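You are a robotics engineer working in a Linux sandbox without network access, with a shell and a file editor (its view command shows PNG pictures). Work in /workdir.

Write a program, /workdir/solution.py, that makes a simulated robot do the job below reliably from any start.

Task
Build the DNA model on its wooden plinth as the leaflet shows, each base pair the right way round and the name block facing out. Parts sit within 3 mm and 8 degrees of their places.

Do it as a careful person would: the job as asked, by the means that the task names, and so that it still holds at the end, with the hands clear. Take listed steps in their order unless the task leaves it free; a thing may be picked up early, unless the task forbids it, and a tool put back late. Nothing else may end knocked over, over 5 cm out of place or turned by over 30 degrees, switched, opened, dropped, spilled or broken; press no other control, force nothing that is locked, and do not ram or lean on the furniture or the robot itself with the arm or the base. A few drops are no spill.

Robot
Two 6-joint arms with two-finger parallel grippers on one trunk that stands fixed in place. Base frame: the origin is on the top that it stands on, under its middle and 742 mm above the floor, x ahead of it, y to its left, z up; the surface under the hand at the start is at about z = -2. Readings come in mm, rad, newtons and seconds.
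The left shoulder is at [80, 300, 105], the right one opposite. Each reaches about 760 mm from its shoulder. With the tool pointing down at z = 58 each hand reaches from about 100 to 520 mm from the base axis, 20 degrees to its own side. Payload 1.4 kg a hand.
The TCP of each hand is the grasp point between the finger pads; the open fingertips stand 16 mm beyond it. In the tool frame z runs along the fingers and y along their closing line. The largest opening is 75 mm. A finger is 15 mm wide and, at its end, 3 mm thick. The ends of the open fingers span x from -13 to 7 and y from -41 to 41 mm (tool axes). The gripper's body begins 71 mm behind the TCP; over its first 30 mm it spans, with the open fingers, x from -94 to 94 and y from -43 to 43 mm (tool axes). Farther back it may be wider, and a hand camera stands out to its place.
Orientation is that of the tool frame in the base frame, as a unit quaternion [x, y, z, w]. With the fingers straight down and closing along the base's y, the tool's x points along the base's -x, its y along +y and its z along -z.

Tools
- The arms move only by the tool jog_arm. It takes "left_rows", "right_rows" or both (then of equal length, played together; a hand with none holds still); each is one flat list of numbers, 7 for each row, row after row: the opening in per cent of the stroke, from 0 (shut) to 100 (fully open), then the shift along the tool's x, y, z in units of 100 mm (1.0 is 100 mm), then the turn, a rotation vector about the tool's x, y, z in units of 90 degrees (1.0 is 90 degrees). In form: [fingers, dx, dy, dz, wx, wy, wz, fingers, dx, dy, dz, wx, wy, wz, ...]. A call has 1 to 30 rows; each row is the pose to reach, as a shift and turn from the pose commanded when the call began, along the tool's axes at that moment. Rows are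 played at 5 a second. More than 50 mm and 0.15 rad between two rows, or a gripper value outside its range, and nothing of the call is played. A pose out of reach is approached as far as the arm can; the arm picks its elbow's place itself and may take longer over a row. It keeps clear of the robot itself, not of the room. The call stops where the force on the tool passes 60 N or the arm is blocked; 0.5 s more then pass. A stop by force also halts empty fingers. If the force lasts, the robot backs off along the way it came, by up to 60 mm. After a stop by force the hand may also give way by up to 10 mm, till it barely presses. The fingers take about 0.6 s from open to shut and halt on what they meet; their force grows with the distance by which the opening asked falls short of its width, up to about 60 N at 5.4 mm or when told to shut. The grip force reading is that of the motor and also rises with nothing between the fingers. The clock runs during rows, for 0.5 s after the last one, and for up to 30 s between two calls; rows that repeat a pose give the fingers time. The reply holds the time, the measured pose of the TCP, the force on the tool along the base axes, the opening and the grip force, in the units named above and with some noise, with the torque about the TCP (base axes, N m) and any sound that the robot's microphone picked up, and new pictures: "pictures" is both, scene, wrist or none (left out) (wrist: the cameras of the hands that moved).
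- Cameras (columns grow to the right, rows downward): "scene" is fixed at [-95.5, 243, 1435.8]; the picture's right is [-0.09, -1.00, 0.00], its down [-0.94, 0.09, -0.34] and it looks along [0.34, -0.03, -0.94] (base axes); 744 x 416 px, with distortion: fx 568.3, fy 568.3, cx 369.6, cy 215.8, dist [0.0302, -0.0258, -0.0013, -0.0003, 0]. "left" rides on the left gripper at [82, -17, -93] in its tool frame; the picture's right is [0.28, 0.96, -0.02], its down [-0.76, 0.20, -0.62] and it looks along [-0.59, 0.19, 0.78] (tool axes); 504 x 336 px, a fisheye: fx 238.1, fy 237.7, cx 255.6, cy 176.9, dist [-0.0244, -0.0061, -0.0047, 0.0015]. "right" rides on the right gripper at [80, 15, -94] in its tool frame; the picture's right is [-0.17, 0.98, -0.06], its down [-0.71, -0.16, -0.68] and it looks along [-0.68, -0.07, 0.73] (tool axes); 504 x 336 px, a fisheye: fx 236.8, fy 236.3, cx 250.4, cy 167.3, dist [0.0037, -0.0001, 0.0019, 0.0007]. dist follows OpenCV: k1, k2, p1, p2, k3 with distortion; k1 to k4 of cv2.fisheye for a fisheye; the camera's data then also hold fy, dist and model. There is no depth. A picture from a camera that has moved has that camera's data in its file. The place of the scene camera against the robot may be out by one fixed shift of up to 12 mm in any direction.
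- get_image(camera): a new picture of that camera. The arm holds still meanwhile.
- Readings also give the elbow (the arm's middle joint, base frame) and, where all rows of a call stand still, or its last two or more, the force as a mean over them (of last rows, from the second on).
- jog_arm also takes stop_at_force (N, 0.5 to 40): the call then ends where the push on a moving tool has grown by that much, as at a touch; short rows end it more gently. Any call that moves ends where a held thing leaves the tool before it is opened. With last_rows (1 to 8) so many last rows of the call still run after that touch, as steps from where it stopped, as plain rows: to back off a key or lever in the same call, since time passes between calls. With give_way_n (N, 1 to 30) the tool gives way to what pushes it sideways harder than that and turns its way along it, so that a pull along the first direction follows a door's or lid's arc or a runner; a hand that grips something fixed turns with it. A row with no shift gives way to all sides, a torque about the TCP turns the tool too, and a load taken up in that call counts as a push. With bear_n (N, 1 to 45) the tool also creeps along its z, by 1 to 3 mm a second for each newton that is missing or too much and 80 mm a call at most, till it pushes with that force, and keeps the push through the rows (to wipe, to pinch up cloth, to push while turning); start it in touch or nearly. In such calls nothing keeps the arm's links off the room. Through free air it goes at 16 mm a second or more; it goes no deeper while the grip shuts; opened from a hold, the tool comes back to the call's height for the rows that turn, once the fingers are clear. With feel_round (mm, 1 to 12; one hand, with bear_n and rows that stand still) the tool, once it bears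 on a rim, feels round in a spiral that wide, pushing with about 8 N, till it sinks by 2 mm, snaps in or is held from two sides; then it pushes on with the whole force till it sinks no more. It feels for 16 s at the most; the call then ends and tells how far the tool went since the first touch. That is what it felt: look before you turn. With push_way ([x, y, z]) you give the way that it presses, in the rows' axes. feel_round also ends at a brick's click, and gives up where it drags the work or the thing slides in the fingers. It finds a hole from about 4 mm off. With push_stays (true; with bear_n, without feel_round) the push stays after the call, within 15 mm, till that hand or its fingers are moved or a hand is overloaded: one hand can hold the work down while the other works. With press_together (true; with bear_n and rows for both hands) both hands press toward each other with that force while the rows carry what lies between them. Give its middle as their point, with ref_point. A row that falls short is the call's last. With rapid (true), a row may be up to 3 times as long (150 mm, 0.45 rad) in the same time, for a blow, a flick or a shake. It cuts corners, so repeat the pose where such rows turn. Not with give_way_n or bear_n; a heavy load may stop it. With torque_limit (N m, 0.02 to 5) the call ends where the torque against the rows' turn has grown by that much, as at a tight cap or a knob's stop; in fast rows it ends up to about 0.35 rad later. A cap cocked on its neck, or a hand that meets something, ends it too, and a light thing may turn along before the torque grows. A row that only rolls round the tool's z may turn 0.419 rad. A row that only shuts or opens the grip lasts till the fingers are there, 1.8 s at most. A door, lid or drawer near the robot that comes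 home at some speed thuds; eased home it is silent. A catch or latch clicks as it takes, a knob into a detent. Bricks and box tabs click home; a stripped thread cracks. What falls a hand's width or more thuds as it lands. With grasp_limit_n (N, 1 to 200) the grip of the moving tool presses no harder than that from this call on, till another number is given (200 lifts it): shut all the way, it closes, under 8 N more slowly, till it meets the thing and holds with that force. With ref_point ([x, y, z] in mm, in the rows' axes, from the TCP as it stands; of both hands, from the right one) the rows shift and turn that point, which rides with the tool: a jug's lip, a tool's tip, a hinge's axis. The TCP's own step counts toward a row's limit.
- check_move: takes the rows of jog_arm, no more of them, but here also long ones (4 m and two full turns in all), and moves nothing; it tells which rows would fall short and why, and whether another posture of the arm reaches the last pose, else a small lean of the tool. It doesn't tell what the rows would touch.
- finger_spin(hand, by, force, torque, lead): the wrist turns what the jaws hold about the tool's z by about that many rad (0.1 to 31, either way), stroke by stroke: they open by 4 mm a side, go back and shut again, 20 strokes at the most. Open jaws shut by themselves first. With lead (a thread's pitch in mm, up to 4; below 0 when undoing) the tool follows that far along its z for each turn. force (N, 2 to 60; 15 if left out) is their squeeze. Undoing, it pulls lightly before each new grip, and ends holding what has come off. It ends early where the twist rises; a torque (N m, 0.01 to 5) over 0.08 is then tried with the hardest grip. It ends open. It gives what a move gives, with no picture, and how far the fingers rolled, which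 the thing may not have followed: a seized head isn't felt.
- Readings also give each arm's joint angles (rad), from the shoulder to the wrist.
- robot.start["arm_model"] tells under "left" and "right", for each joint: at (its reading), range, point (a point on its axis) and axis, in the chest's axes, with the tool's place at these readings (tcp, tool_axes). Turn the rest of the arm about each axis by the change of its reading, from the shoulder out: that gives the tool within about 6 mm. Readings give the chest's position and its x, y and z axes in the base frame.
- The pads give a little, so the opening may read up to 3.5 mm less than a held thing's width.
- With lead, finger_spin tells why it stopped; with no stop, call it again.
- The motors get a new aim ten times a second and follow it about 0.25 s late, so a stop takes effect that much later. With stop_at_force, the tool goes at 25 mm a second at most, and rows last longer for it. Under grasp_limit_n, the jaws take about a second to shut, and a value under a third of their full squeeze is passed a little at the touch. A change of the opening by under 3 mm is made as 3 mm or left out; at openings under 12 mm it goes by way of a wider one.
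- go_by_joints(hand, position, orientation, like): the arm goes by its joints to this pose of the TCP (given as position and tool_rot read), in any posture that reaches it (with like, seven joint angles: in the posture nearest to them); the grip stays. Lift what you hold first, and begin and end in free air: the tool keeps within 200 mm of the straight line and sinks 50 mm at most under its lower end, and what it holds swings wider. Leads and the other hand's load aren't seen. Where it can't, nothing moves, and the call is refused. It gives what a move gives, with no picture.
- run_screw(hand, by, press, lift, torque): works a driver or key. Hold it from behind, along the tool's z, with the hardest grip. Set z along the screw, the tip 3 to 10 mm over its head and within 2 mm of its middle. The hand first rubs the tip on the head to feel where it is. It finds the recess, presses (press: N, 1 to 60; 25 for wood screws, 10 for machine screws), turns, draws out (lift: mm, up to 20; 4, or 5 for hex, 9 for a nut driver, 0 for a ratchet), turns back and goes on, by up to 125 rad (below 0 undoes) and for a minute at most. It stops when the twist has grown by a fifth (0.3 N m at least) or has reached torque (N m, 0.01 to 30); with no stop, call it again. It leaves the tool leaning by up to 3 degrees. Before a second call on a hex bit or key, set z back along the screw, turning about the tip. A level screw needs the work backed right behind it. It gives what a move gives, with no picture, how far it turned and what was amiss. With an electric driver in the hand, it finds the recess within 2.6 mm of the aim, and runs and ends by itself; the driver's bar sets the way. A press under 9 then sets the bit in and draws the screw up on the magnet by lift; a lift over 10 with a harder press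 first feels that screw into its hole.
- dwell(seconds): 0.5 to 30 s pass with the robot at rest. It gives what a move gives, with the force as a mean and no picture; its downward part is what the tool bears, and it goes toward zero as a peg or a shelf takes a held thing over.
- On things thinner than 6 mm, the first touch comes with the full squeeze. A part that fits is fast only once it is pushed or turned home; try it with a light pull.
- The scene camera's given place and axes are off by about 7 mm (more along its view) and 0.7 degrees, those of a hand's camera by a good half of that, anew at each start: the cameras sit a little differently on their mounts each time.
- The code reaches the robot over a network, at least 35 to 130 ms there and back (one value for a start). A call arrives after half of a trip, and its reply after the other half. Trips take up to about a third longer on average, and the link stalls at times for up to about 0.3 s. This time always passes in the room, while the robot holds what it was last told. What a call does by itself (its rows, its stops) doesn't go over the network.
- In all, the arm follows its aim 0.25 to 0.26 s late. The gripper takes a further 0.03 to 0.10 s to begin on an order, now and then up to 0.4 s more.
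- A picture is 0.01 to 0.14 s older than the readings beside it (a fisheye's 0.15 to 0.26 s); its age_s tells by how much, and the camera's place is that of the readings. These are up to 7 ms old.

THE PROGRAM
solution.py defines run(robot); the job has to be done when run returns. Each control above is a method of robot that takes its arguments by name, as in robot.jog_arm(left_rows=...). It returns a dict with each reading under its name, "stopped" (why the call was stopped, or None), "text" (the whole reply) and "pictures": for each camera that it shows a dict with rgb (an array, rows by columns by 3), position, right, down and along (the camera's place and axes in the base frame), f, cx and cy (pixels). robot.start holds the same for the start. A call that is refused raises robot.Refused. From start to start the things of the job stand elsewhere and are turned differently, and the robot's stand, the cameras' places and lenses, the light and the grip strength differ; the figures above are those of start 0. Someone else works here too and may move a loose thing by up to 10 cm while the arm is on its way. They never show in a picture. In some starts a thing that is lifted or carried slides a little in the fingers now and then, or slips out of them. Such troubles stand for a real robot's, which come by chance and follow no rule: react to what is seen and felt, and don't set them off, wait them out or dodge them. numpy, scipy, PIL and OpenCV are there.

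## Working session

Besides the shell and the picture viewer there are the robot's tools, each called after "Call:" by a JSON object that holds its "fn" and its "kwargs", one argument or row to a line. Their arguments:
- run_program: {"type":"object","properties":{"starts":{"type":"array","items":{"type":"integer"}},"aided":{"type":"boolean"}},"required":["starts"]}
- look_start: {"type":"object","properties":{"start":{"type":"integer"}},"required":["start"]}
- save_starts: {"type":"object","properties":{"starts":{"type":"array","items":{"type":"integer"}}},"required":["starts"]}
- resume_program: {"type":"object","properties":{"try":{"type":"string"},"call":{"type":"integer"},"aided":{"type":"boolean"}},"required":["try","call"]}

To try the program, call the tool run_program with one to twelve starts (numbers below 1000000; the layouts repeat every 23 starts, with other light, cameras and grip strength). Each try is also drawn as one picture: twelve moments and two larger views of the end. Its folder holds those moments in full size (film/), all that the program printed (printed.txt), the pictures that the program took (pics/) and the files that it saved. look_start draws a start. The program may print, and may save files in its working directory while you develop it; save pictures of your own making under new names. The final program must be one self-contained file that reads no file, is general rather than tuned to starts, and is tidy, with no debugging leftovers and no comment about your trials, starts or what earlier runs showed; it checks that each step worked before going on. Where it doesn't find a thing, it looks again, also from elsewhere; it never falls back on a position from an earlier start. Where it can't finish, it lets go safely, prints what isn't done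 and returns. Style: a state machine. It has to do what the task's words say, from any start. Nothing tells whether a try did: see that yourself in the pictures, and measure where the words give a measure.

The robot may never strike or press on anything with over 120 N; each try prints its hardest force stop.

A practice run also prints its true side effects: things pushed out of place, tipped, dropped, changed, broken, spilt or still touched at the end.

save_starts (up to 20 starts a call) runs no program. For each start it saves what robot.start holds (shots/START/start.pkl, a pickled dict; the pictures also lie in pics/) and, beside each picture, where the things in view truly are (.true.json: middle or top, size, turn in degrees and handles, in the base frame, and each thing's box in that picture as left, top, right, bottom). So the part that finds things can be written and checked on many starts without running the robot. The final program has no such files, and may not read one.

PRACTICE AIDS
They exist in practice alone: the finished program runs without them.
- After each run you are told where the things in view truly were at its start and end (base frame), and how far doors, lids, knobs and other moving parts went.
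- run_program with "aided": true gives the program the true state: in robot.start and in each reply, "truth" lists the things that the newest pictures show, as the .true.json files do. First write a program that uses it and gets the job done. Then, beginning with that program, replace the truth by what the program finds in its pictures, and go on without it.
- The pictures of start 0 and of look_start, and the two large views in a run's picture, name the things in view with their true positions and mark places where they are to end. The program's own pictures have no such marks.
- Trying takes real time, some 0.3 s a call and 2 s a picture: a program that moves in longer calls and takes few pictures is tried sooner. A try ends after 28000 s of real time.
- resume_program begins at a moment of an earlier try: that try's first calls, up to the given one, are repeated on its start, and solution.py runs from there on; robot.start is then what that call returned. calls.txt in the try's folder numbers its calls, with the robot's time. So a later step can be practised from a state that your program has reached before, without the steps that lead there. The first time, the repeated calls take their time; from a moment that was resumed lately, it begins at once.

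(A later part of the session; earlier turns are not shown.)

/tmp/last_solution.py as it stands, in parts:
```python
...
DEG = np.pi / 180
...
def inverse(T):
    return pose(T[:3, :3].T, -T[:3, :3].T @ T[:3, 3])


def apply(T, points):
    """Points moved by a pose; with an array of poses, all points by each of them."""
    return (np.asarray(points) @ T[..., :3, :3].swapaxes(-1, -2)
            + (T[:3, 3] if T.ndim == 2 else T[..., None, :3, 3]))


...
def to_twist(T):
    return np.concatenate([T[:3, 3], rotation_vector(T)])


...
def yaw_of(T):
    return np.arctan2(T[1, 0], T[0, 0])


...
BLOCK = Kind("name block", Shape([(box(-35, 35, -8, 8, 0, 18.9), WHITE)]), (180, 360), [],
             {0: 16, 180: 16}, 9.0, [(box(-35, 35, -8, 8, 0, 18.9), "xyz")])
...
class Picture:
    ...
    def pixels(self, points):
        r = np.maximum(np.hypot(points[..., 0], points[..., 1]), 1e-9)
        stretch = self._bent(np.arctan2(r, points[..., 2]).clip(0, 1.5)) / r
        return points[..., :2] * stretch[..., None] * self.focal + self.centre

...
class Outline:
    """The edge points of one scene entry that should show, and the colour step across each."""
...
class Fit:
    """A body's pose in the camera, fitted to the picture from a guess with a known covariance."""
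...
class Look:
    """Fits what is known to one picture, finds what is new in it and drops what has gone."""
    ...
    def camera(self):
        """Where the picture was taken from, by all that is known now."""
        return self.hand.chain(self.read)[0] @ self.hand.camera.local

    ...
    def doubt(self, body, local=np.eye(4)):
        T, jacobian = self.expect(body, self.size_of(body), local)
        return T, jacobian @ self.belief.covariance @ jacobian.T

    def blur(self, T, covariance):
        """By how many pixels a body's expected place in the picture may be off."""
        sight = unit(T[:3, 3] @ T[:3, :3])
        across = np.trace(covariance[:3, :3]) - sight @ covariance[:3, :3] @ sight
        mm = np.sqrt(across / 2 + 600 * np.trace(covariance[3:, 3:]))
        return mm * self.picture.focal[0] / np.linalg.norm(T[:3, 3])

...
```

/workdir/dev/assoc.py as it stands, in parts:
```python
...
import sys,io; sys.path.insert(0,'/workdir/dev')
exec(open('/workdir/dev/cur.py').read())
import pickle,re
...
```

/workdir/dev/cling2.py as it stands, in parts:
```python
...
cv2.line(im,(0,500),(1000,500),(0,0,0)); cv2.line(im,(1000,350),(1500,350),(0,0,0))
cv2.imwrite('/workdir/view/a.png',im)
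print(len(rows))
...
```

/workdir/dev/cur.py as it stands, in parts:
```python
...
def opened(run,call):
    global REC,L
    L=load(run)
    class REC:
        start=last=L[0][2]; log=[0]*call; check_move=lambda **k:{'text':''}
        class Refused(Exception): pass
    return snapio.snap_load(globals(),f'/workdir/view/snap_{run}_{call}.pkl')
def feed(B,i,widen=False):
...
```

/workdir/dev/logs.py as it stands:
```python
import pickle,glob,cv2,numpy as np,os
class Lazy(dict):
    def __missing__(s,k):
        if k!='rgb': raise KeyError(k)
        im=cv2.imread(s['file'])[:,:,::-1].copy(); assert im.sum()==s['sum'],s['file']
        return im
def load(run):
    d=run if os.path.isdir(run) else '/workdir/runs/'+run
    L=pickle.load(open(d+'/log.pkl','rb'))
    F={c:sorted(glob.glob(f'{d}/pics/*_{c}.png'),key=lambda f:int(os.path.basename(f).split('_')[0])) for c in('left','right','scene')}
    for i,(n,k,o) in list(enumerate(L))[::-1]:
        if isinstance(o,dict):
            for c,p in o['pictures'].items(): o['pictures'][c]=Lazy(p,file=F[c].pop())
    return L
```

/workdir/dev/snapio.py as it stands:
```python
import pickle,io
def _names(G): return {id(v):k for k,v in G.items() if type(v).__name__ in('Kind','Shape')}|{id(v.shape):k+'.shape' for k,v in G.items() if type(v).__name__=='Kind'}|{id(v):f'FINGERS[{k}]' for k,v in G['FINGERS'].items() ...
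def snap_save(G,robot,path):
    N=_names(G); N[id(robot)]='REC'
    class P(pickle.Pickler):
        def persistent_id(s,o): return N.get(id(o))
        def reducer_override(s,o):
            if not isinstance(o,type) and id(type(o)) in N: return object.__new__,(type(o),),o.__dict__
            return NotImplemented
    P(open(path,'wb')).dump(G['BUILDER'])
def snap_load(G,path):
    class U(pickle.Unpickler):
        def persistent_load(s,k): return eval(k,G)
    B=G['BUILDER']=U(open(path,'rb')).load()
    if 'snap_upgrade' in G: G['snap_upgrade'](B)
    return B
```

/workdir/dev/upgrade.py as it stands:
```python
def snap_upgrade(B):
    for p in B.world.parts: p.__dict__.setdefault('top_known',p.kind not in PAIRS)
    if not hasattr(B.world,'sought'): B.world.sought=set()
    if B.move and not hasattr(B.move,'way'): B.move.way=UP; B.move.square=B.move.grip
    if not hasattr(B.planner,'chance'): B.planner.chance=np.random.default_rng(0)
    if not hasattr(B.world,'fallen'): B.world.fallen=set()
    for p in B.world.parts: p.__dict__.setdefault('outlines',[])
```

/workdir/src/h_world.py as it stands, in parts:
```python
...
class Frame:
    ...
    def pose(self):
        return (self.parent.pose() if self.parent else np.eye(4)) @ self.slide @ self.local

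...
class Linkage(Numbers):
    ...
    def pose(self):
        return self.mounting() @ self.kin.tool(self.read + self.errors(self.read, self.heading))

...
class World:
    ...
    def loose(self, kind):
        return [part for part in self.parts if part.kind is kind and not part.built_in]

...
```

```bash
cd /workdir && cat src/n_machine.py | head -420
```

```text
# ---------------------------------------------------------------------------
# The state machine
# ---------------------------------------------------------------------------


class Builder:
    """Each state is a method that does one thing, checks it and returns the next state."""

    MOST_SETBACKS, MOST_SEARCHES, MOST_MOVES = 10, 14, 90
    # The first views of the table: each hand's bearing, radius, height and lean.
    SWEEP = ((35, 300, 200, 16), (-35, 300, 200, 16), (-50, 170, 160, 4), (0, 170, 160, 4), (50, 170, 160, 4))
    # The forces, in N, that are tried on the cap one after the other.
    PRESSES = (26, 35, 45, 53, 53)

    def __init__(self, robot):
        # A fit without a solution, or an empty choice of postures, counts as a setback too.
        self.troubles = (Setback, robot.Refused, ValueError, cv2.error)
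        self.body = Body(robot)
        self.world = self.body.world
        self.planner = Planner(self.world)
        self.steps, self.move, self.no_block_at, self.model_in_doubt = [], None, [], False
        self.setbacks = self.searches = self.moves = self.presses = 0

    def run(self):
        state = self.survey
        while state:
            try:
                state = state()
            except self.troubles as trouble:
                print("Setback:", trouble)
                DEBUG(traceback.format_exc()) if not isinstance(trouble, Setback) else 0
                self.setbacks += 1
                state = self.recover if self.setbacks <= self.MOST_SETBACKS + 4 else self.finish

    # -- Finding things ------------------------------------------------------

    def survey(self):
        """Both hands look over the table from high up, and from other bearings while the leaflet does not show."""
        body, world = self.body, self.world
        for hand in body.hands:
            hand.arm.get_in_step()
        for width in (1.0, 0.6, 0.3):
            for bearing, *view in self.SWEEP:
                ways = {hand: hand.arm.paced([hand.overview(width * bearing, *view)], 38) for hand in body.hands}
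                body.perform({hand: [(posture, FULL_GAP) for posture in ways[hand]] for hand in ways}, look=True)
            *world.leaflet, score = find_leaflet(world, body.looks)
            if score > 0.45:
                break
        for look in body.looks:
            world.curiosity *= 1 - 0.7 * body.view_merits(look.hand, look.camera()[None], self.cells(), UP, 330)[0]
        self.look_for_block(body.looks)
        return self.read_leaflet

    def read_leaflet(self):
        """Reads the strand off the leaflet's title, from more places as long as a letter is in doubt."""
        body, world, readings = self.body, self.world, 0.0
        for distance in (300, 260, 340, 260, 300):
            place, size = world.leaflet
            title = apply(place, on_leaflet(*np.mgrid[30:-181:-35, 270:301:30].reshape(2, -1)) * size)
            body.view(title, -(place @ turn(y=BOARD_LEAN))[:3, 0], np.ones(len(title)), distance)
            *world.leaflet, _ = find_leaflet(world, body.looks)
            reading = read_title(body.looks[-1], *world.leaflet)
            DEBUG("title", reading.argmax(1), reading.max(1), np.diff(np.sort(reading))[:, -1])
            readings = readings + reading * (reading.max(1).min() > 0.6)
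            if np.diff(np.sort(readings))[:, -1].min() > 0.05:
                strand = "".join(list(LETTERS)[letter] for letter in readings.argmax(1))
                print("The leaflet's strand is %s." % strand)
                self.steps = leaflet_steps(strand)
                return self.choose
        raise Setback("the leaflet's title cannot be read")

    def cells(self):
        return np.c_[self.world.cells, np.full(len(self.world.cells), self.world.floor)]

    def look_for_block(self, looks):
        world = self.world
        if BLOCK in world.fallen:
            looks, guesses = looks[-1:], fallen_block_guesses(world, looks[-1])
        else:
            guesses = [guess for guess in block_guesses(world, looks, 6)
                       if all(np.linalg.norm(guess[0][:2, 3] - place) > 8 for place in self.no_block_at)]
        place = find_block(world, looks, guesses)
        if place is not None:
            block = world.add(BLOCK, place, astray=BLOCK in world.fallen)
            doubt = spread(3, 3) if BLOCK in world.fallen else spread((2.5, 2.5, 0.1), (0.1, 0.1, 3))
            world.belief.forget(block, doubt)

    def missing(self):
        """The kinds of which fewer loose parts are known than the open steps need."""
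        wanted = [PLINTH] + [step.kind for step in self.steps if not step.part]
        return [kind for kind in KINDS if len(self.world.loose(kind)) < wanted.count(kind)]

    def search(self):
        """One more look at the table, where a missing part is most likely."""
        self.searches += 1
        self.world.curiosity *= 1 - 0.7 * self.body.view(self.cells(), UP, self.world.curiosity, 330)
        if BLOCK in self.missing():
            self.look_for_block(self.body.looks[-1 - min(self.searches, 3):])
        return self.choose

    def find_front(self):
        """Finds the name on the block, and takes the block's pose so that it stands upright on the -y side."""
        body, world = self.body, self.world
        block = world.handled = world.loose(BLOCK)[0]
        for _ in range(3):
            # Its long edges fit wherever it is along its length.
            world.belief.loosen(block, spread((6, 0, 0), 0))
            normals = np.outer((-1, 1), block.pose()[:3, 1])
            body.view(world.middle_of(block) + 8 * normals, normals, np.array([1, not block.turn_known]), 190)
            side, way = lettering(body.looks[-1], block) if body.sees(block) else (0, None)
            if way is not None:
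                back_to_front = (way != 0) == (side > 0)
                # A blank side will do, unless the other one seemed blank too.
                block.turn_known = way != 0 or not (back_to_front and block.turn_known)
                if back_to_front:
                    block.put(block.parent, block.local @ turn(z=np.pi), spread((1, 1, 0.1), (0.1, 0.1, 1)))
                if way < 0:
                    world.turn_over(block, turn(y=np.pi))
            if way or block not in world.parts:
                break
        if not block.turn_known:
            self.no_block_at.append(block.pose()[:2, 3])
            self.give_up_on(block)
        return self.choose

    def study(self):
        """A closer look at a part of which it is not yet sure how it lies."""
        part = self.world.handled
        part.studies += 1
        self.body.view_anew(part)
        self.confirm(part)
        return self.choose

    def confirm(self, part):
        """Makes sure that a part is where it is believed to be, if need be by looking from elsewhere."""
        for _ in range(2):
            if part in self.world.parts and not self.body.sees(part):
                self.body.view_anew(part)
        if not self.body.sees(part):
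            self.give_up_on(part)

    def lose(self, part):
        self.searches = 0
        if part in self.world.parts:
            self.world.lose(part)

    def give_up_on(self, part):
        self.lose(part)
        raise Setback("the %s is not where it was" % part.kind.name)

    # -- Deciding ------------------------------------------------------------

    def choose(self):
        """Decides on the next move toward the first open step of the leaflet."""
        world, planner, self.move = self.world, self.planner, None
        step = next((step for step in self.steps if not step.part), None)
        if self.setbacks > self.MOST_SETBACKS or self.moves > self.MOST_MOVES:
            return self.finish
        if step is None or self.model_in_doubt:
            return self.inspect
        parts, world.sought = world.loose(step.kind), set(self.missing())
        needed_now = not (parts and world.plinth)
        if world.sought and self.searches < (self.MOST_SEARCHES if needed_now else 3):
            return self.search
        if needed_now:
            print("The %s was not found." % (step.kind if world.plinth else PLINTH).name)
            return self.finish
        if step.kind is BLOCK and not parts[0].turn_known:
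            return self.find_front
        if step.kind is CAP and not parts[0].top_known:
            world.handled = parts[0]
            return self.study
        for part in filter(world.is_astray, world.parts):
            world.handled = part
            if not part.studies:
                return self.study
            self.move = planner.rescue(part)
            if self.move:
                return self.approach
        parts = [part for part in parts if not world.is_astray(part)]
        if not parts:
            raise Setback("no hand can get at the fallen %s" % step.kind.name)
        seated = [part for part in parts if part.parent is world.plinth]
        if step.snug and any(part.turn_known for part in seated):
            return self.bring_thumb
        hemmed = planner.hemmed_in()
        urgent = seated or [part for part in parts if part in hemmed]
        self.move = planner.supply(step, urgent) if urgent else None
        if step.under and step.under.under:
            for part in hemmed:
                self.move = self.move or (planner.clear_away(part) if part.relays < 2 else None)
        self.move = self.move or planner.supply(step, parts)
        for part in parts:
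            self.move = self.move or planner.rescue(part)
        if not self.move:
            world.set_back_leaflet(max(parts, key=lambda part: part.sightings))
            raise Setback("no hand can bring %s to its place" % step.name)
        world.handled = self.move.part
        return self.approach if world.handled.top_known or world.handled.studies > 3 else self.study

    # -- Taking a part -------------------------------------------------------

    def approach(self):
        """Brings the open jaws down around the part, by sight."""
        body, move = self.body, self.move
        hand, part = move.hand, move.part
        body.make_way_for(hand)
        self.moves += 1
        hover, low = hand.reach(np.array([shift(*PICK_HOVER * move.way) @ part.pose(), part.pose()]), move.grip)[0]
        if not body.set_out(hand, hover, move.width + JAW_PLAY, look=True, onward=[low]):
            hand.troubles.append(hand.bound_for)
            return self.choose
        for tolerance in (0.0, 2.0, 2.2, 2.5, 3.2):
            if not body.sees(part):
                self.give_up_on(part)
            off = (hand.jaws.pose() @ inverse(move.grip) - part.pose())[:3, 3]
            DEBUG("approach", off)
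            short = off @ move.way
            if np.linalg.norm(off - short * move.way) < 1.4 * tolerance and abs(short) < tolerance:
                return self.grasp
            way = [shift(*share * short * move.way) @ part.pose() for share in (0.8, 0.1, 0.0)]
            body.glide(hand, way, move.grip, 6, look=True)
        raise Setback("the jaws do not get around the %s" % part.kind.name)

    def holds(self):
        return abs(self.move.hand.arm.gap + 1 - self.move.width) < 3.5

    def grasp(self):
        """Shuts the jaws, checks the width between them and lifts."""
        move = self.move
        hand, part = move.hand, move.part
        tips = shift(z=14)
        miss = to_twist(inverse(hand.jaws.pose() @ tips) @ part.pose() @ move.grip @ tips)
        self.body.set_jaws(hand, 0.0)
        if not self.holds():
            if part.parent is self.world.table:
                # It may lie otherwise than it seemed.
                self.lose(part)
            raise Setback("the jaws did not shut on the %s" % part.kind.name)
        # The pads centre the part and square it with themselves.
        in_jaws = tips @ from_twist(miss * (1, 0, 1, 0, 1, 0)) @ inverse(move.squared @ tips)
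        part.put(hand.jaws, in_jaws @ turn(z=move.twin_turn), spread(0.7, 0.7))
        rescued = move.step is None and move.spot is None
        self.body.rise(hand, PICK_HOVER, move.way, look=rescued)
        if rescued:
            return self.seek_refuge
        return self.carry if part.turn_known else self.find_slot

    def seek_refuge(self):
        """Picks a spot in the open for the held part, to start afresh with it from there."""
        move = self.move
        self.check_load()
        move.step, move.spot, move.way = None, self.planner.refuge(move.hand, move.part), UP
        if move.part.kind is BLOCK:
            # Its name may not have shown where it lay.
            move.part.turn_known = False
        return self.carry

    def find_slot(self):
        """Shows the cap's underside to the other hand's camera, to learn how its slot lies."""
        hand, cap = self.move.hand, self.move.part
        for _ in range(4):
            self.body.present(hand, cap)
            yaw, match = slot_in(self.body.looks[-1], cap)
            DEBUG("slot", yaw / DEG, match)
            self.body.make_way_for(hand)
            if match > 0.6:
                cap.put(hand.jaws, cap.local @ turn(z=yaw), spread(0.7, 0.7))
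                self.move.spot, cap.turn_known = self.move.spot @ turn(z=yaw), True
                return self.carry
        cap.top_known = False
        raise Setback("the slot in the cap does not show")

    # -- Putting it in its place ---------------------------------------------

    def goal(self):
        step = self.move.step
        return seat_of(self.world, step) @ shift(z=step.snug * self.world.size) if step else self.move.spot

    def entry(self):
        return self.move.step.entry * self.world.size

    def offset(self):
        """The twist from the goal to the part."""
        off = to_twist(inverse(self.goal()) @ self.move.part.pose())
        off[5] = wrap(off[5], self.move.part.kind.fit_symmetry)
        return off

    def check_load(self):
        if not self.holds():
            raise Setback("the %s has slipped out of the fingers" % self.move.part.kind.name)

    def model(self):
        return [self.world.plinth] + [step.part for step in self.steps if step.part]

    def sees_seat(self):
        return any(map(self.body.sees, self.model()[-2:]))

    def steer(self, offsets, step, look=False, touching=False):
        """Takes the held part through poses relative to its goal."""
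        if touching:
            self.world.jolt(1.0)
        self.body.glide(self.move.hand, [self.goal() @ T for T in offsets], inverse(self.move.part.local),
                        step, look, touching)

    def carry(self):
        """Takes the part over its goal, and checks that both are as expected."""
        body, move = self.body, self.move
        height = self.entry() + SEAT_HOVER if move.step else PICK_HOVER
        for higher in (0, 10, 20):
            posture, lean = move.hand.reach(shift(z=height + higher) @ self.goal(), inverse(move.part.local))
            if lean == np.inf:
                raise Setback("the %s cannot be put down with this grip" % move.part.kind.name)
            body.travel(move.hand, posture, look=True)
            self.check_load()
            if np.linalg.norm((move.part.pose() - self.goal())[:2, 3]) > 12:
                continue
            if not move.step:
                return self.set_down
            if not self.sees_seat():
                self.world.belief.loosen(self.world.plinth, NUDGED)
            elif body.sees(move.part):
                return self.align
        self.model_in_doubt = not self.sees_seat()
        raise Setback("the %s and its place do not show as they should" % move.part.kind.name)

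    def set_down(self):
        """Stands the part on the table, to be taken again."""
        body, world, move = self.body, self.world, self.move
        hand, part = move.hand, move.part
        if Room(world, hand).clearance(carried(move.spot[None], part.shape.beads(8) * world.size), 5)[0] < 5:
            raise Setback("the spot for the %s is no longer free" % part.kind.name)
        body.glide(hand, [shift(z=z) @ move.spot for z in (6, 2, -1.5)], inverse(part.local), 5)
        if is_flat(inverse(world.table.pose()) @ move.spot):
            part.relays += 1
            part.put(world.table, shift(*part.pose()[:2, 3]) @ turn(z=yaw_of(part.pose())),
                     spread((1, 1, 0.1), (0.1, 0.1, 1.5)))
            self.let_go()
        else:
            # It settles as it will, and has to be found anew.
            body.set_jaws(hand, move.width + JAW_PLAY)
            self.lose(part)
            body.rise(hand, 2 * PICK_HOVER, unit(0.2 * UP - hand.jaws.pose()[:3, 2]), look=True)
        return self.choose

    def align(self):
        """Centres the part just above its seat, by sight."""
        tolerance = 0.5 if self.move.part.kind is BLOCK else 0.9
        for gap in (3.5, 2.5, 2.0, 2.0):
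            self.steer([shift(z=self.entry() + gap)], 4, look=True)
            self.check_load()
            off = self.offset()
            DEBUG("align", off)
            miss = np.abs(off[[0, 1, 5]] / (1, 1, 1.2 * DEG)).max() if self.body.sees(self.move.part) else np.inf
            if miss < tolerance:
                break
        if miss > 5:
            raise Setback("the %s does not come to hang over its seat" % self.move.part.kind.name)
        return self.insert

    def insert(self):
        """Lowers the part with a light push, and eases it about where it catches."""
        move = self.move
        # Every further attempt comes down a little differently.
        miss = from_twist(self.body.chance.normal(0, spread((0.4, 0.4, 0), (0, 0, 1))) * min(move.attempts, 2))
        move.attempts += 1
        if move.part.kind is CAP:
            # The cap's shadow on its seat would pass for a slide in the fingers.
            self.world.handled = None
        self.steer([miss @ shift(z=self.entry() + 1), miss @ shift(z=self.entry() - 4)], 1.5)
        catches = 0
        for _ in range(8):
            height = self.offset()[2]
            aim = max(height - 7, -3.0)
            self.steer([shift(z=aim)], 2, look=aim < -2, touching=True)
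            DEBUG("insert", aim, self.offset())
            if self.offset()[2] < 1.3 and aim < -2:
                return self.release
            if self.offset()[2] > height - 2:
                catches += 1
                if catches > 2:
                    break
                angles = np.arange(10) * np.pi / 4
                circle = [shift(1.8 * catches * np.cos(a), 1.8 * catches * np.sin(a), aim + 2)
                          @ turn(z=1.5 * catches * DEG * np.sin(1.5 * a)) for a in angles]
                self.steer(circle + [shift(z=aim + 2)], 4, look=True, touching=True)
        if move.step.snug or self.offset()[2] < 0.62 * self.entry():
            # What has entered its seat may drop home; a snug part may have bound, and would lift its seat.
            return self.release
        self.steer([shift(z=self.entry() + 8)], 3, look=True, touching=True)
        if move.attempts >= 4:
            raise Setback("%s does not go home" % move.step.name)
        return self.align

    def comes_free(self):
        """Opens the jaws, and tells whether the part stays behind rather than going along with a finger."""
        hand, part = self.move.hand, self.move.part
        # The pale block and the black cap hardly show in the fingers' shade.
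        shows, held = part.kind not in (BLOCK, CAP), inverse(hand.jaws.pose()) @ part.pose()
        self.body.set_jaws(hand, self.move.width + JAW_PLAY, look=shows)
        aside = (inverse(hand.jaws.pose()) @ part.pose() - held)[1, 3]
        DEBUG("opened", part.kind.name, aside, self.body.sees(part)) if shows else 0
        return not shows or self.body.sees(part) and abs(aside) < JAW_PLAY / 3

    def let_go(self):
        if not (self.move.step and self.move.step.snug):
            self.body.ease_off(self.move.hand)
        for retries in (2, 1, 0):
            if self.comes_free() or not retries:
                break
            self.body.set_jaws(self.move.hand, 0.0)
        self.body.rise(self.move.hand, PICK_HOVER - 6, look=True)
        self.confirm(self.move.part)

    def sits(self):
        off = self.offset()
        return np.abs(off[:3]).max() < 2.0 and np.linalg.norm(off[3:]) < 5 * DEG

    def release(self):
        """Lets go, and checks from above that the part sits in its place."""
```

```bash
cd /workdir && cat src/n_machine.py | tail -n +421; cat src/j_leaflet.py
```

```text
        step, part, plinth = self.move.step, self.move.part, self.world.plinth
        part.put(plinth, inverse(plinth.pose()) @ self.goal(),
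                 spread((0.7, 0.7, 0.5 + step.snug / 4), (0.4, 0.4, 1.2)))
        self.let_go()
        DEBUG("released", self.offset(), part.local[:2, 3])
        if step.snug:
            return self.bring_thumb
        if not self.sits():
            self.body.view_anew(part)
            DEBUG("released", self.offset(), "second look")
        if not self.sits():
            raise Setback("%s does not sit right" % step.name)
        return self.tick_off

    def bring_thumb(self):
        """Brings a level hand over the cap, to press it as a thumb would: that cannot buckle the helix."""
        cap = next(cap for cap in self.world.loose(CAP) if cap.parent is self.world.plinth)
        move = self.move = self.planner.thumb(self.steps[-1], cap, max(self.PRESSES))
        self.body.make_way_for(move.hand)
        self.body.travel(move.hand, move.hand.reach(self.world.top_of(cap, PICK_HOVER), move.grip)[0], 0.0, look=True)
        return self.press

    def press(self):
        """Presses the cap, harder each time, and sees from the side how far it has gone."""
        body, world, move = self.body, self.world, self.move
        hand, cap = move.hand, move.part
        force = self.PRESSES[min(self.presses, len(self.PRESSES) - 1)] - 4
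        body.glide(hand, [world.top_of(cap, 8)], move.grip, 5, look=True)
        body.glide(hand, [world.top_of(cap)], move.grip, 2)
        body.push(hand, (1, 2, 3, 4))
        off = (hand.jaws.pose() @ inverse(move.grip) - world.top_of(cap))[:3, 3]
        DEBUG("thumb on", off, hand.arm.force)
        bears = np.abs(off[:2]).max() < 4 and off[2] > -7
        body.push(hand, np.r_[np.linspace(2, force, 13), force, np.linspace(force, -4, 13)] if bears else (-2, -4))
        world.belief.loosen(cap, spread((0.3, 0.3, 3), 0.3))
        body.glide(hand, [world.top_of(cap, 20)], move.grip, 6, look=True)
        height = to_twist(inverse(seat_of(world, move.step)) @ cap.pose())[2]
        DEBUG("insert", height)
        self.presses += bears
        last = self.presses >= len(self.PRESSES)
        if not body.sees(cap):
            self.confirm(cap)
            raise Setback("the cap's gap does not show")
        if not bears:
            raise Setback("the finger does not come to lie on the cap")
        if height < (2.6 if last else 1.3):
            return self.tick_off
        if height > move.step.snug + 1.5 and self.presses > 1:
            cap.turn_known, self.presses = False, 0
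            raise Setback("the cap's slot does not take the peg")
        return self.finish if last else self.press

    def tick_off(self):
        self.move.step.part, self.move.part.built_in = self.move.part, True
        self.setbacks = self.searches = 0
        return self.choose

    # -- Setbacks and the end ------------------------------------------------

    def recover(self):
        """Gets the hand into free air; what it still holds is stood on the table to start afresh."""
        move, world = self.move, self.world
        if move is None:
            return self.search if self.steps else self.survey
        hand, part = move.hand, move.part
        hand.troubles.append(hand.bound_for)
        if world.load_of(hand) and self.holds():
            self.body.rise(hand, 20, move.way, look=True)
            return self.seek_refuge
        if world.load_of(hand):
            if move.step and np.linalg.norm(self.offset()[:2]) < 4:
                # It slipped out right over its seat, and may have fallen into it.
                return self.release
            self.lose(part)
        self.move = None
        self.body.set_jaws(hand, move.width + JAW_PLAY)
        self.body.rise(hand, PICK_HOVER, move.way, look=True)
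        return self.choose

    def inspect(self):
        """Looks at the model from two sides. Steps whose parts have come off it are open again."""
        body, world = self.body, self.world
        world.jolt(3.0 if self.model_in_doubt else 0.5)
        evidence = dict.fromkeys(self.model(), 0.0)
        around = about(2, np.arange(0, 360, 30) * DEG) @ unit(np.array([2, 0, 1]))
        points = np.repeat([world.top_of(part)[:3, 3] for part in evidence], len(around), axis=0)
        weights = np.ones(len(points))
        for _ in range(2):
            weights *= 1 - body.view(points, np.resize(around, points.shape), weights, 280)
            for part in evidence:
                evidence[part] += body.looks[-1].evidence(part)
        DEBUG("inspect", np.round(list(evidence.values())).astype(int).tolist())
        self.model_in_doubt = max(evidence.values()) <= 0
        if self.model_in_doubt:
            raise Setback("the plinth is not where it was")
        for step in [step for step in reversed(self.steps) if step.part]:
            # The black cap does not show against a dark room, but it can only have gone with its seat.
            if evidence[step.part] > -10 or step.snug and evidence[step.under.part] > -10:
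                break
            world.lose(step.part)
            step.part, self.presses = None, 0
        return self.finish if self.steps[-1].part else self.choose

    def faults(self):
        """What is not as the leaflet shows it."""
        if not self.steps:
            yield "the leaflet was not read, so nothing is built"
        for step in self.steps:
            if not step.part:
                yield "%s is not in" % step.name
                continue
            off = to_twist(inverse(sized(step.place, self.world.size)) @ step.part.local)
            mm, degrees = np.linalg.norm(off[:3]), np.linalg.norm(off[3:]) / DEG
            DEBUG("final", step.name, off) if mm > 1.5 or degrees > 3 else 0
            if mm > 3 or degrees > 8:
                yield "%s sits %.1f mm and %.0f degrees off" % (step.name, mm, degrees)

    def finish(self):
        """Puts down what is still held, takes the hands clear and tells what is not done."""
        try:
            for hand in filter(self.world.load_of, self.body.hands):
                self.body.put_down_here(hand)
            self.body.make_way_for(None)
        except self.troubles as trouble:
            print("The hands stay where they are:", trouble)
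        faults = list(self.faults())
        print("Not done: %s." % "; ".join(faults) if faults else "The model is built.")


def run(robot):
    Builder(robot).run()
# ---------------------------------------------------------------------------
# What takes several pictures to find: the leaflet's board and the pale name block
# ---------------------------------------------------------------------------

BOARD_LEAN, BOARD_MARGIN = 30 * DEG, 10.0
BOARD = Shape([(np.array(rectangle(0, 200, -212, 212, 0) + rectangle(153, 165, -212, 212, 268)), WHITE)])
# The leaflet's drawings: how far to the left of its middle, how far up its slope, and their radius.
DRAWINGS = np.array([(158, 218, 27), (76, 220, 31), (0, 217, 27), (-78, 219, 26), (-156, 215, 23),
                     (158, 126, 21), (79, 126, 20), (0, 126, 21), (-79, 128, 21), (-157, 127, 19),
                     (158, 40, 17), (78, 30, 21), (-20, 52, 26), (-137, 52, 37)])
ARC = [(33, 10), (28, 4), (20, 2), (11, 5), (6, 14), (6, 23), (11, 31), (20, 34), (28, 32)]
# The letters of the strand in its title: width and strokes, in half millimetres.
LETTERS = {"A": (37, [[(5, 34), (19, 2), (33, 34)], [(10, 25), (28, 25)]]), "C": (38, [ARC + [(33, 26)]]),
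           "G": (41, [ARC + [(35, 28), (35, 20), (23, 20)]]), "T": (31, [[(3, 3), (29, 3)], [(16, 3), (16, 34)]])}


def on_leaflet(side, slope):
    return np.multiply.outer(side, (0, 1, 0)) + np.multiply.outer(slope, (np.sin(BOARD_LEAN), 0, np.cos(BOARD_LEAN)))


def colourfulness(rgb):
    return (5.3 - 6 * rgb.min(-1) / np.maximum(rgb.max(-1), 0.05)).clip(0, 1)


def find_leaflet(world, looks):
    """The board's pose and size that put warm colours on its drawings and none beside them, and how well they do."""
    corner, cell, counts = np.array([300, -620, world.floor]), 8.0, np.array([80, 155, 34])
    cells = corner + cell * np.indices(counts).reshape(3, counts[0], -1).transpose(1, 2, 0)
    colour, views = 0.0, 0.3
    for look in looks:
        seen, rgb = look.sample(cells)
        warmth = (3 - 3 * rgb[..., 1:].min(-1) / np.maximum(rgb[..., :2].max(-1), 0.05)).clip(0, 1)
        colour, views = colour + seen * (warmth - 0.25), views + seen
    colour = (colour / views).reshape(counts)

    def match(guesses, probes):
        drawn = ((DRAWINGS[:, 2] - cdist(probes, DRAWINGS[:, :2])).max(1) / 8).clip(-1, 1)
        T = poses(about(2, guesses[:, 2]), np.c_[guesses[:, :2], np.full(len(guesses), corner[2])])
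        places = (apply(T, on_leaflet(*probes.T) * guesses[:, 3, None, None]) - corner) / cell
        shown = map_coordinates(colour, places.transpose(2, 0, 1), order=1)
        return (shown * (drawn - drawn.mean())).mean(1) / np.sqrt(drawn.var() * (shown.var(1) + 0.003))

    chance = np.random.default_rng(0)
    guesses = chance.uniform((380, -400, -0.45, 0.9), (700, 400, 0.45, 1.2), (60000, 4))
    scores = match(guesses, np.vstack([DRAWINGS[:, :2] + (aside, 0) for aside in (-39, 0, 39)]))
    guesses, page = guesses[np.argsort(-scores)[:200]], np.mgrid[-195:196:13, 10:260:13].reshape(2, -1).T
    for kept, reach in ((60, 8), (30, 6), (15, 4), (8, 3), (4, 2), (1, 1)):
        stir = chance.normal(0, reach, (len(guesses), 3000 // len(guesses), 4)) * (1, 1, 0.007, 0.005)
        tries = guesses[:, None] + stir - stir[:, :1]
        scores = match(tries.reshape(-1, 4), page).reshape(tries.shape[:2])
        best = np.argsort(-scores.max(1))[:kept]
        guesses = tries[best, scores[best].argmax(1)]
    x, y, yaw, size = guesses[0]
    DEBUG("leaflet", guesses[0], scores.max())
    return shift(x, y, corner[2]) @ turn(z=yaw), size, scores.max()


def read_title(look, place, size):
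    """For each base of the three codons in the leaflet's title, how well each letter matches it."""
    def strokes(shade):
        return cv2.GaussianBlur(shade, (0, 0), 1.5) - cv2.GaussianBlur(shade, (0, 0), 6)

    slope, side = np.mgrid[320:245:-0.5, 45:-215:-0.5]
    seen, rgb = look.sample(apply(place, on_leaflet(side, slope) * size))
    band, matches = strokes(rgb.mean(2)) * (seen > 0), []
    for _, lines in LETTERS.values():
        letter = cv2.polylines(np.ones((76, 78), np.float32), [np.add(line, 20) for line in lines], False, 0, 6)
        matches.append(cv2.matchTemplate(band, strokes(letter)[17:-17, 20:-20], cv2.TM_CCOEFF_NORMED))
    strides = np.add.outer((0, 0, 14) * 3, [width for width, _ in LETTERS.values()])
    # From the last base back: how well the rest of the line can match, by its first letter and where that stands.
    rests = [np.zeros_like(matches)]
    for stride in strides[::-1]:
        onward = cv2.dilate(rests[0].max(0), np.ones((5, 9), np.uint8))
        rests.insert(0, matches + np.array([np.pad(onward[:, step:], ((0, 0), (0, step))) for step in stride]))
    (rows, columns), reading, near = np.indices(matches[0].shape), [], True
    for rest, stride in zip(rests, strides):
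        first, row, column = np.unravel_index(np.where(near, rest, -np.inf).argmax(), rest.shape)
        reading.append(np.max(matches, (1, 2), initial=0, where=np.hypot(rows - row, columns - column) < 4))
        near = (np.abs(rows - row) <= 2) & (np.abs(columns - column - stride[first]) <= 4)
    return np.array(reading)


def block_guesses(world, looks, count, height=0.0):
    """The places where edges like those of the name block's top show best, and how well.

    With a height over the table, only places on or against the plinth count.
    """
    cell, size, level = 1.5, world.size, world.floor + height
    corner = np.array([0, -850, level + BLOCK.shape.high[2] * size])
    cells = corner + cell * np.indices((480, 1130, 1))[..., 0].transpose(1, 2, 0)
    edges, views = np.zeros(cells.shape[:2], complex), np.full(cells.shape[:2], 0.7)
    for look in looks:
        middle = (look.camera()[:2, 3] - corner[:2]) / cell
        near = tuple(slice(max(int(m - 340), 0), int(m + 340)) for m in middle)
        seen, rgb = look.sample(cells[near], (TABLE, WOOD) if height else (TABLE,))
        shade = np.log(cv2.GaussianBlur(rgb.mean(2), (0, 0), 0.7).clip(0.05))
        slope = cv2.Sobel(shade, -1, 0, 1) / 8 + 1j * cv2.Sobel(shade, -1, 1, 0) / 8
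        pale = cv2.erode((1 - colourfulness(rgb)) * (shade > -1.4), np.ones((5, 5), np.uint8))
        edges[near] += seen * (1.0 if height else pale) * slope ** 2 / (np.abs(slope) ** 2 + 0.05 ** 2)
        views[near] += seen
    edges /= views
    half = BLOCK.shape.high[:2] * size
    offsets = cell * (np.indices((65, 65)).transpose(1, 2, 0) - 32)
    best, best_yaw = np.zeros(views.shape), np.zeros(views.shape)
    for yaw in np.arange(0, 180, 4) * DEG:
        outside, score = np.abs(offsets @ about(2, yaw)[:2, :2]) - half, 1.0
        along = (edges * np.exp(-2j * yaw)).real.astype(np.float32)
        for axis, evidence in enumerate((along, -along)):
            line = np.exp(-(outside[..., axis] / 1.5) ** 2)
            edge = line * (outside[..., 1 - axis] < -1)
            blank = line * (np.abs(outside[..., 1 - axis] - 9) < 4) + 0.1 * (outside.max(2) < -4.5)
            shown = cv2.filter2D(evidence.clip(0), -1, edge / edge.sum() - blank / blank.sum())
            score = score * np.sqrt(shown.clip(0))
        best, best_yaw = np.maximum(best, score), np.where(score > best, yaw, best_yaw)
    best *= (np.linalg.norm(cells - world.plinth.pose()[:3, 3], axis=2) < 130 if height
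             else world.is_open(cells[..., :2].reshape(-1, 2)).reshape(best.shape))
    for _ in range(count):
        peak = np.unravel_index(best.argmax(), best.shape)
        yield shift(*cells[peak][:2], level) @ turn(z=best_yaw[peak]), best[peak]
        best[np.linalg.norm(cells - cells[peak], axis=2) < 14] = 0.0


def fallen_block_guesses(world, look):
    """The same for a block that may lie on any side, and on or against the plinth."""
    _, half_width, block_height = BLOCK.shape.high * world.size
    for height in (0.0, PLINTH_TOP / 2, PLINTH_TOP):
        for guess, score in block_guesses(world, [look], 3 if height else 6, height):
            for T in (guess, guess @ shift(0, block_height / 2, half_width) @ turn(x=np.pi / 2)):
                yield look.camera() @ look.fit_freely(BLOCK, T).pose, min(score, 0.15)


def find_block(world, looks, guesses):
    """The guess at the name block's pose that the pictures bear out best, or None."""
    found, best = None, 0.035
    loose = np.diag(spread((1.5, 1.5, 0.5), (0.2, 0.2, 2)) ** 2)
    for guess, score in guesses:
        if BOARD.distance(apply(inverse(world.leaflet[0]), guess[None, :3, 3]) / world.leaflet[1]) < 20:
            continue
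        fits = [Fit(look.picture, [(BLOCK.shape, inverse(look.camera()) @ guess, world.size), *look.seen_scene],
                    0, look.camera()[2, :3], loose) for look in looks]
        score *= sum((fit.quality - 0.4) * fit.count for fit in fits) / (30 + sum(fit.count for fit in fits))
        DEBUG("block guess", guess[:3, 3], tilt_of(guess) / DEG, 100 * score)
        if score > best:
            found, best = guess, score
    return found


# The strokes of the name on the block, in half millimetres.
NAME = ([(8, 1), (8, 18), (16, 18), (21, 13), (21, 6), (16, 1), (8, 1)], [(27, 18), (27, 1), (39, 18), (39, 1)],
        [(45, 18), (53, 1), (61, 18)], [(48, 12), (58, 12)])


def lettering(look, block):
    """The broad side (-1 or 1) that the block turns to the camera, and how the name stands on it.

    That is 1 for upright, -1 for upside down, 0 for a blank side and None where the picture leaves a doubt.
    """
    def strokes(shade, blur):
        shade = cv2.GaussianBlur(shade.astype(np.float32), (0, 0), blur)
        return shade - cv2.blur(shade, (13, 1))

    eye = apply(inverse(block.pose()), look.hand.camera.pose()[:3, 3])
    side = np.sign(eye[1])
    x, z = np.meshgrid(-side * np.arange(-30, 30, 0.5), np.arange(18.5, 0, -0.5))
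    pixels, shown = look.shown(block, np.c_[x.ravel(), np.full(x.size, side * BLOCK.shape.high[1]), z.ravel()])
    face = strokes(np.log(look.picture.sample(pixels.reshape(*x.shape, 2)).mean(2).clip(0.02)), 1.2)
    name = strokes(cv2.polylines(np.ones((20, 70)), [np.array(line) for line in NAME], False, 0, 2), 1.9)
    matches = {way: (cv2.matchTemplate(face[::way, ::way][:30], name, cv2.TM_CCOEFF_NORMED).clip(0)
                     * cv2.matchTemplate(face[::way, ::way][:30], name, cv2.TM_CCOEFF)).max() / (name ** 2).sum()
               for way in (1, -1)}
    way, match = max(matches.items(), key=lambda item: item[1])
    plain_to_see = shown.mean() > 0.8 and abs(eye[1]) * 190 ** 2 > 0.25 * np.linalg.norm(eye) ** 3
    DEBUG("lettering", side, float(matches[1]), float(matches[-1]), shown.mean(), eye)
    return side, way if match > 0.15 else 0 if match < 0.05 and plain_to_see else None


def slot_in(look, cap):
    """The turn of the slot in the cap's underside, and how well a dark slot matches the picture."""
    T, size = inverse(look.hand.camera.pose()) @ cap.pose(), look.world.size
    grid = np.mgrid[-26:26.1:0.5, -26:26.1:0.5, 0:1][..., 0].transpose(1, 2, 0)
    shade = look.picture.sample(look.picture.pixels(apply(T, grid * size))).mean(2)
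    shade = cv2.GaussianBlur(shade.astype(float), (0, 0), 1.2)
    face = grid[26:-26, 26:-26]
    disc = (np.linalg.norm(face, axis=2) < 12.5) / (np.linalg.norm(face, axis=2) < 12.5).sum()
    variance = cv2.filter2D(shade ** 2, -1, disc) - cv2.filter2D(shade, -1, disc) ** 2
    matches = {}
    for yaw in np.arange(-90, 90, 2) * DEG:
        outside = ((np.abs(face @ about(2, yaw))[..., :2] - (8.3, 5.4)).max(2) / 0.8).clip(-1, 1)
        pattern = outside - (outside * disc).sum()
        match = cv2.filter2D(shade, -1, pattern * disc) / np.sqrt((pattern ** 2 * disc).sum() * (variance + 1e-5))
        matches[yaw] = match[26:-26, 26:-26].max()
    return max(matches.items(), key=lambda item: item[1])
```

```bash
cd /workdir && cat dev/cur.py && cat > /tmp/t6.py <<'E'
exec(open('/workdir/dev/cur.py').read())
B=BUILDER=opened('052_start327',11); blk=B.world.loose(BLOCK)[0]; print(blk.pose()[:3,3],yaw_of(blk.pose())/DEG, B.world.size)
orig=Look.track
def track(self, body):
    if body is blk:
        T,cov=self.doubt(body); print('track', np.round(np.sqrt(np.diag(cov)),3), 'blur', self.blur(T,cov), len(self.fits))
        bodies, scene = self.scene()
        setting = self.picture, scene, bodies.index(body), self.hand.camera.pose()[2, :3]
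        for h in (False,True):
            f=Fit(*setting,cov,hunt=h); print(h,round(f.quality,2),f.count,np.round(to_twist(inverse(T)@f.pose),2))
        global SET,TT,COV; SET,TT,COV=setting,T,cov
    orig(self,body)
Look.track=track
look=feed(B,11,True)
print([(b.kind.name,round(x.quality,2),x.count) for b,x in look.fits.items()])
print([(b.kind.name,round(x.quality,2),x.count) for b,x in look.misfits.items()])
im=cv2.imread('runs/052_start327/pics/015_right.png'); S=6
o=Outline(*SET)
px=look.picture.pixels(apply(TT,o.points)); c=px.mean(0).astype(int)
im=cv2.resize(im,None,fx=S,fy=S,interpolation=cv2.INTER_CUBIC); raw=im.copy()
for p in px: cv2.circle(im,tuple((S*(p+.5)).astype(int).tolist()),2,(0,0,255),-1)
sl=(slice(S*(c[1]-45),S*(c[1]+45)),slice(S*(c[0]-60),S*(c[0]+60)))
cv2.imwrite('view/a.png',np.hstack([raw[sl],im[sl]]))
E
python /tmp/t6.py; head -30 runs/052_start327/trace.txt | cut -c1-200
```

```text
# exec this: current source + helpers to load snapshots and feed logged calls
import os,sys,glob,time,io
os.environ['OMP_NUM_THREADS']=os.environ['OPENBLAS_NUM_THREADS']='1'
sys.path.insert(0,'/workdir/dev')
from logs import load
import snapio
for f in sorted(glob.glob('/workdir/src/*.py'))+['/workdir/dev/rec.py','/workdir/dev/upgrade.py']: exec(compile(open(f).read(),f,'exec'))
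_s=open('/workdir/dev/lib.py').read(); exec(_s[_s.index('def draw'):])
def opened(run,call):
    global REC,L
    L=load(run)
    class REC:
        start=last=L[0][2]; log=[0]*call; check_move=lambda **k:{'text':''}
        class Refused(Exception): pass
    return snapio.snap_load(globals(),f'/workdir/view/snap_{run}_{call}.pkl')
def feed(B,i,widen=False):
    n,k,o=L[i]; REC.log=[0]*(i+1); look=None
    if n=='check_move': return
    for h in B.world.hands:
        a=h.arm; old=a.read; a.note(o); a.lag=(a.lag+a.read-old).clip(-a.STICKING,a.STICKING); a.aim=a.read; h.follow()
        if a.side in o['pictures'] and widen: W=B.world; W.belief.widen(W.handled,W.leeway(W.handled,0.3,0.3))
        if a.side in o['pictures']: look=Look(B.world,h,o['pictures'][a.side]); B.body.looks.append(look)
    return look
[ 319.5  -635.5    -5.77] 40.0 0.9417437154364192
track [7.13 3.71 0.44 0.   0.   0.05] blur 6.2839508587868425 3
False 0.81 134 [ 1.56  1.08  0.13 -0.    0.   -0.07]
True 0.22 153 [ 2.42 12.17 -0.44  0.   -0.   -0.  ]
track [7.13 3.71 0.35 0.   0.   0.05] blur 6.278258333055752 4
False 0.82 135 [ 1.78  1.51  0.07 -0.   -0.   -0.07]
True 0.11 141 [ 1.99 11.61 -0.22  0.   -0.   -0.02]
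  [11] LOSE name block [ 320. -636.   -6.] 0 
[('A-T pair', np.float64(1.0), 85), ('G-C pair', np.float64(0.95), 231), ('A-T pair', np.float64(0.85), 172), ('A-T pair', np.float64(1.0), 26)]
[('name block', np.float64(0.11), 141)]
  [7] leaflet [ 494.95 -319.33   -0.1     0.98] 0.66 
  [7] block guess [ 310.5  -619.     -5.77] 0.00 -0.89 
  [7] block guess [ 319.5  -635.5    -5.77] 0.00 6.38 
  [7] block guess [ 70.5  168.5   -5.77] 0.00 -0.67 
  [7] block guess [ 94.5  194.    -5.77] 0.00 -1.92 
  [9] leaflet [ 495.54 -320.43   -0.09    0.98] 0.70 
  [9] title [0 3 2 2 1 3 0 0 1] [0.89 0.85 0.94 0.93 0.94 0.95 0.92 0.9  0.95] [0.68 0.63 0.09 0.08 0.12 0.77 0.65 0.68 0.11] 
The leaflet's strand is ATGGCTAAC.
  [11] LOSE name block [ 320. -636.   -6.] 0 
Setback: the name block is not where it was
  [11] SEARCH ['name block'] 
  [13] block guess [ 313.5  -617.5    -5.55] 0.00 -1.41 
  [13] block guess [ 144.   -793.     -5.55] 0.00 -0.35 
  [13] block guess [ 129.   -770.5    -5.55] 0.00 -1.51 
  [13] block guess [ 186.   -799.     -5.55] 0.00 1.63 
  [13] block guess [ 642.   -581.5    -5.55] 0.00 -0.50 
  [13] SEARCH ['name block'] 
  [15] LOSE A-T pair [ 434. -326.   -5.] 7 
  [15] ADD A-T pair [ 433. -327.   -5.] 0.00 
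  [15] block guess [ 312.   -619.     -5.52] 0.00 -1.92 
  [15] block guess [ 643.5  -581.5    -5.52] 0.00 -1.38 
  [15] block guess [ 285.   -610.     -5.52] 0.00 -2.48 
  [15] block guess [ 597.   -572.5    -5.52] 0.00 -2.98 
  [15] SEARCH ['name block'] 
  [17] block guess [718.5  -65.5   -5.53] 0.00 -1.27 
  [17] block guess [ 312.   -619.     -5.53] 0.00 -1.21 
  [17] block guess [ 654.   -104.5    -5.53] 0.00 -0.63 
  [17] SEARCH ['name block'] 
  [19] block guess [ 313.5  -619.     -5.49] 0.00 -1.39 
  [19] block guess [718.5  -65.5   -5.49] 0.00 -0.75 
```

View /workdir/view/a.png

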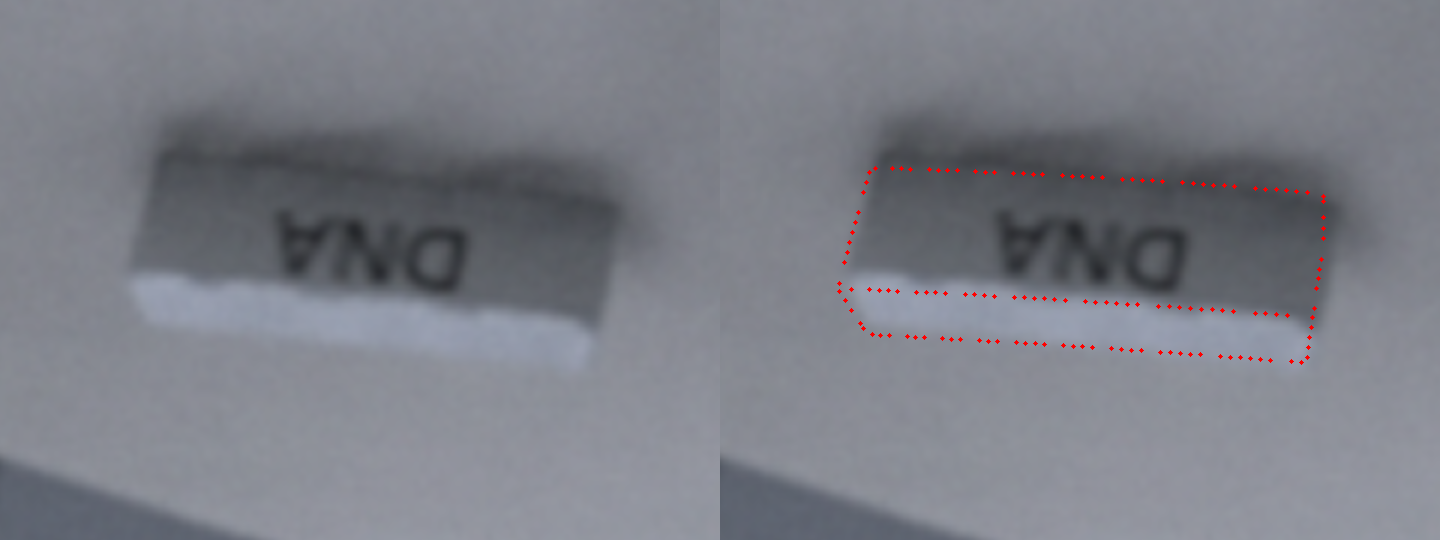

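```bash
cd /workdir && ls runs/052_start314/ runs/052_start314/film | head -40; tail -42 runs/052_start314/trace.txt | cut -c1-200; ls runs/052_start314/pics | tail -32 | tr '\n' ' '
```

```text
runs/052_start314/:
calls.txt
film
film.png
log.pkl
pics
printed.txt
solution.py
trace.txt

runs/052_start314/film:
00_0s.png
01_42s.png
02_80s.png
03_105s.png
04_147s.png
05_207s.png
06_290s.png
07_403s.png
08_555s.png
09_655s.png
10_768s.png
11_887s.png
  [324] opened G-C pair -0.51 True 
  [325] direct cost 3.10 ideal 1.65 
[325] t=683 MOVE left G-C pair [300. -19.  -9.] -> base pair 9 w 20.8 lean -20
  [329] approach [ 2.79  1.02 37.42] F [0.2 0.8 0.6] q 1.00/191 -!
  [330] approach [-1.13 -0.37 -0.57] F [1.1 0.4 3.9] q 0.79/199 -!
  [335] align [ 0.92  0.42 18.62] [-1.53 -1.92  0.19] F [0.2 0.1 0.8] q 0.85/175 0.89/101
  [336] align [-0.44 -0.92 17.17] [-1.32 -1.36  0.26] F [-0.3 -0.1 -0.5] q 0.86/170 0.94/90
  [337] align [-0.12 -0.86 17.42] [-1.46 -1.7  -0.28] F [ 0.4 -0.8 -0.4] q 0.87/172 0.94/89
  [339] insert 3.81 [0.23 1.12 3.54] [0.16 0.09 0.4 ] F [ 0.3 -0.8 -0.2] q 0.87/172 0.94/89
  [340] slid G-C pair 0.85 0.94 [ 1.17  0.41 -0.72] [ 0.17 -0.53 -0.1 ] 
  [340] insert -3.00 [ 1.59  0.48 -0.84] [-0.24 -1.1   0.03] F [-0.3 -0.2  2. ] q 0.94/107 0.80/107
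  [342] opened G-C pair 0.32 True 
  [343] released [-0.3   0.65 -0.05] [-0.   -0.52  0.19] [-0.99 -0.66] F [-0.9  0.7 -1.1] q 0.96/145 0.88/110
  [343] relay cost 2.58 direct inf ideal 0.33 
[343] t=726 MOVE right cap [ 410. -294.  -10.] -> [220. -20.] w 28.1 lean 0
  [347] approach [-1.36 -1.87 34.7 ] F [-1.3  0.7 -0.5] q 1.00/69 -!
  [348] approach [ 0.42  1.18 -0.75] F [0.4 0.1 0.7] q 0.88/74 -!
  [355] slot -8.00 0.98 
  [364] direct cost 1.48 ideal 0.33 
[364] t=774 MOVE left cap [218. -18.  -9.] -> cap w 28.1 lean -20
  [368] approach [ 1.48 -1.04 36.51] F [-0.5 -0.1  0.5] q 1.00/68 -!
  [369] approach [-0.84 -1.45 -0.3 ] F [1.  0.6 0.2] q 1.00/74 -!
  [374] align [0.47 0.09 4.79] [-0.14 -0.12 -0.  ] F [-0.2 -0.1  0.6] q 0.82/44 0.92/140
  [376] insert -3.00 [-0.64  0.87  2.63] [0.74 1.22 0.05] F [0.6 1.  5.2] q 0.79/43 0.93/134
  [378] insert -3.00 [-0.99  1.19  2.72] [ 1.14  1.35 -0.04] F [0.3 0.6 4.7] q 0.72/43 0.91/134
  [380] insert -3.00 [-1.03  1.33  2.64] [ 1.09  1.03 -0.06] F [-0.7  0.3  4.2] q 0.78/41 0.93/133
  [382] released [-0.9   0.58  0.83] [-0.08 -0.25  0.55] [0.39 1.09] F [-0.2 -0.8 -0.7] q 0.75/67 0.93/130
  [382] thumb 31 -16.32 
  [387] thumb on [-0.41  0.86 -1.43] [-0.1  0.3  4.2] 
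  [389] insert 4.52 F [-1.3  0.6 -1.1] q 0.74/69 0.91/98
  [392] thumb on [-1.59  0.5  -0.93] [ 0.3 -0.6  4.1] 
  [394] insert 4.41 F [ 0.5 -0.4 -0.7] q 0.73/60 0.91/100
  [397] thumb on [ 0.18  1.08 -0.56] [ 0.8 -1.2  4.1] 
STOPPED 398 stopped in row 15 (left hand): the arm was blocked (hand on something outside); the commanded pose is now the measured one
  [400] insert 4.22 F [ 1.1  0.3 -1.6] q 0.78/63 0.92/89
  [403] thumb on [-0.11  1.79 -0.17] [0.2 0.  3.7] 
STOPPED 404 stopped in row 13 (left hand): the arm was blocked (hand on something outside); the commanded pose is now the measured one
  [406] insert 4.12 F [-0.9 -0.3 -0.9] q 0.78/69 0.93/96
  [409] thumb on [-1.54  0.56 -0.53] [0.3 0.5 3.7] 
STOPPED 410 stopped in row 14 (left hand): the arm was blocked (hand on something outside); the commanded pose is now the measured one
  [412] insert 4.10 F [ 0.3  0.  -0.9] q 0.75/67 0.91/83
Not done: cap is not in.
429_left.json 429_left.png 430_left.json 430_left.png 431_left.json 431_left.png 433_left.json 433_left.png 435_left.json 435_left.png 437_left.json 437_left.png 438_left.json 438_left.png 442_left.json 442_left.png 443_left.json 443_left.png 447_left.json 447_left.png 448_left.json 448_left.png 454_left.json 454_left.png 455_left.json 455_left.png 460_left.json 460_left.png 461_left.json 461_left.png 466_left.json 466_left.png 
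```

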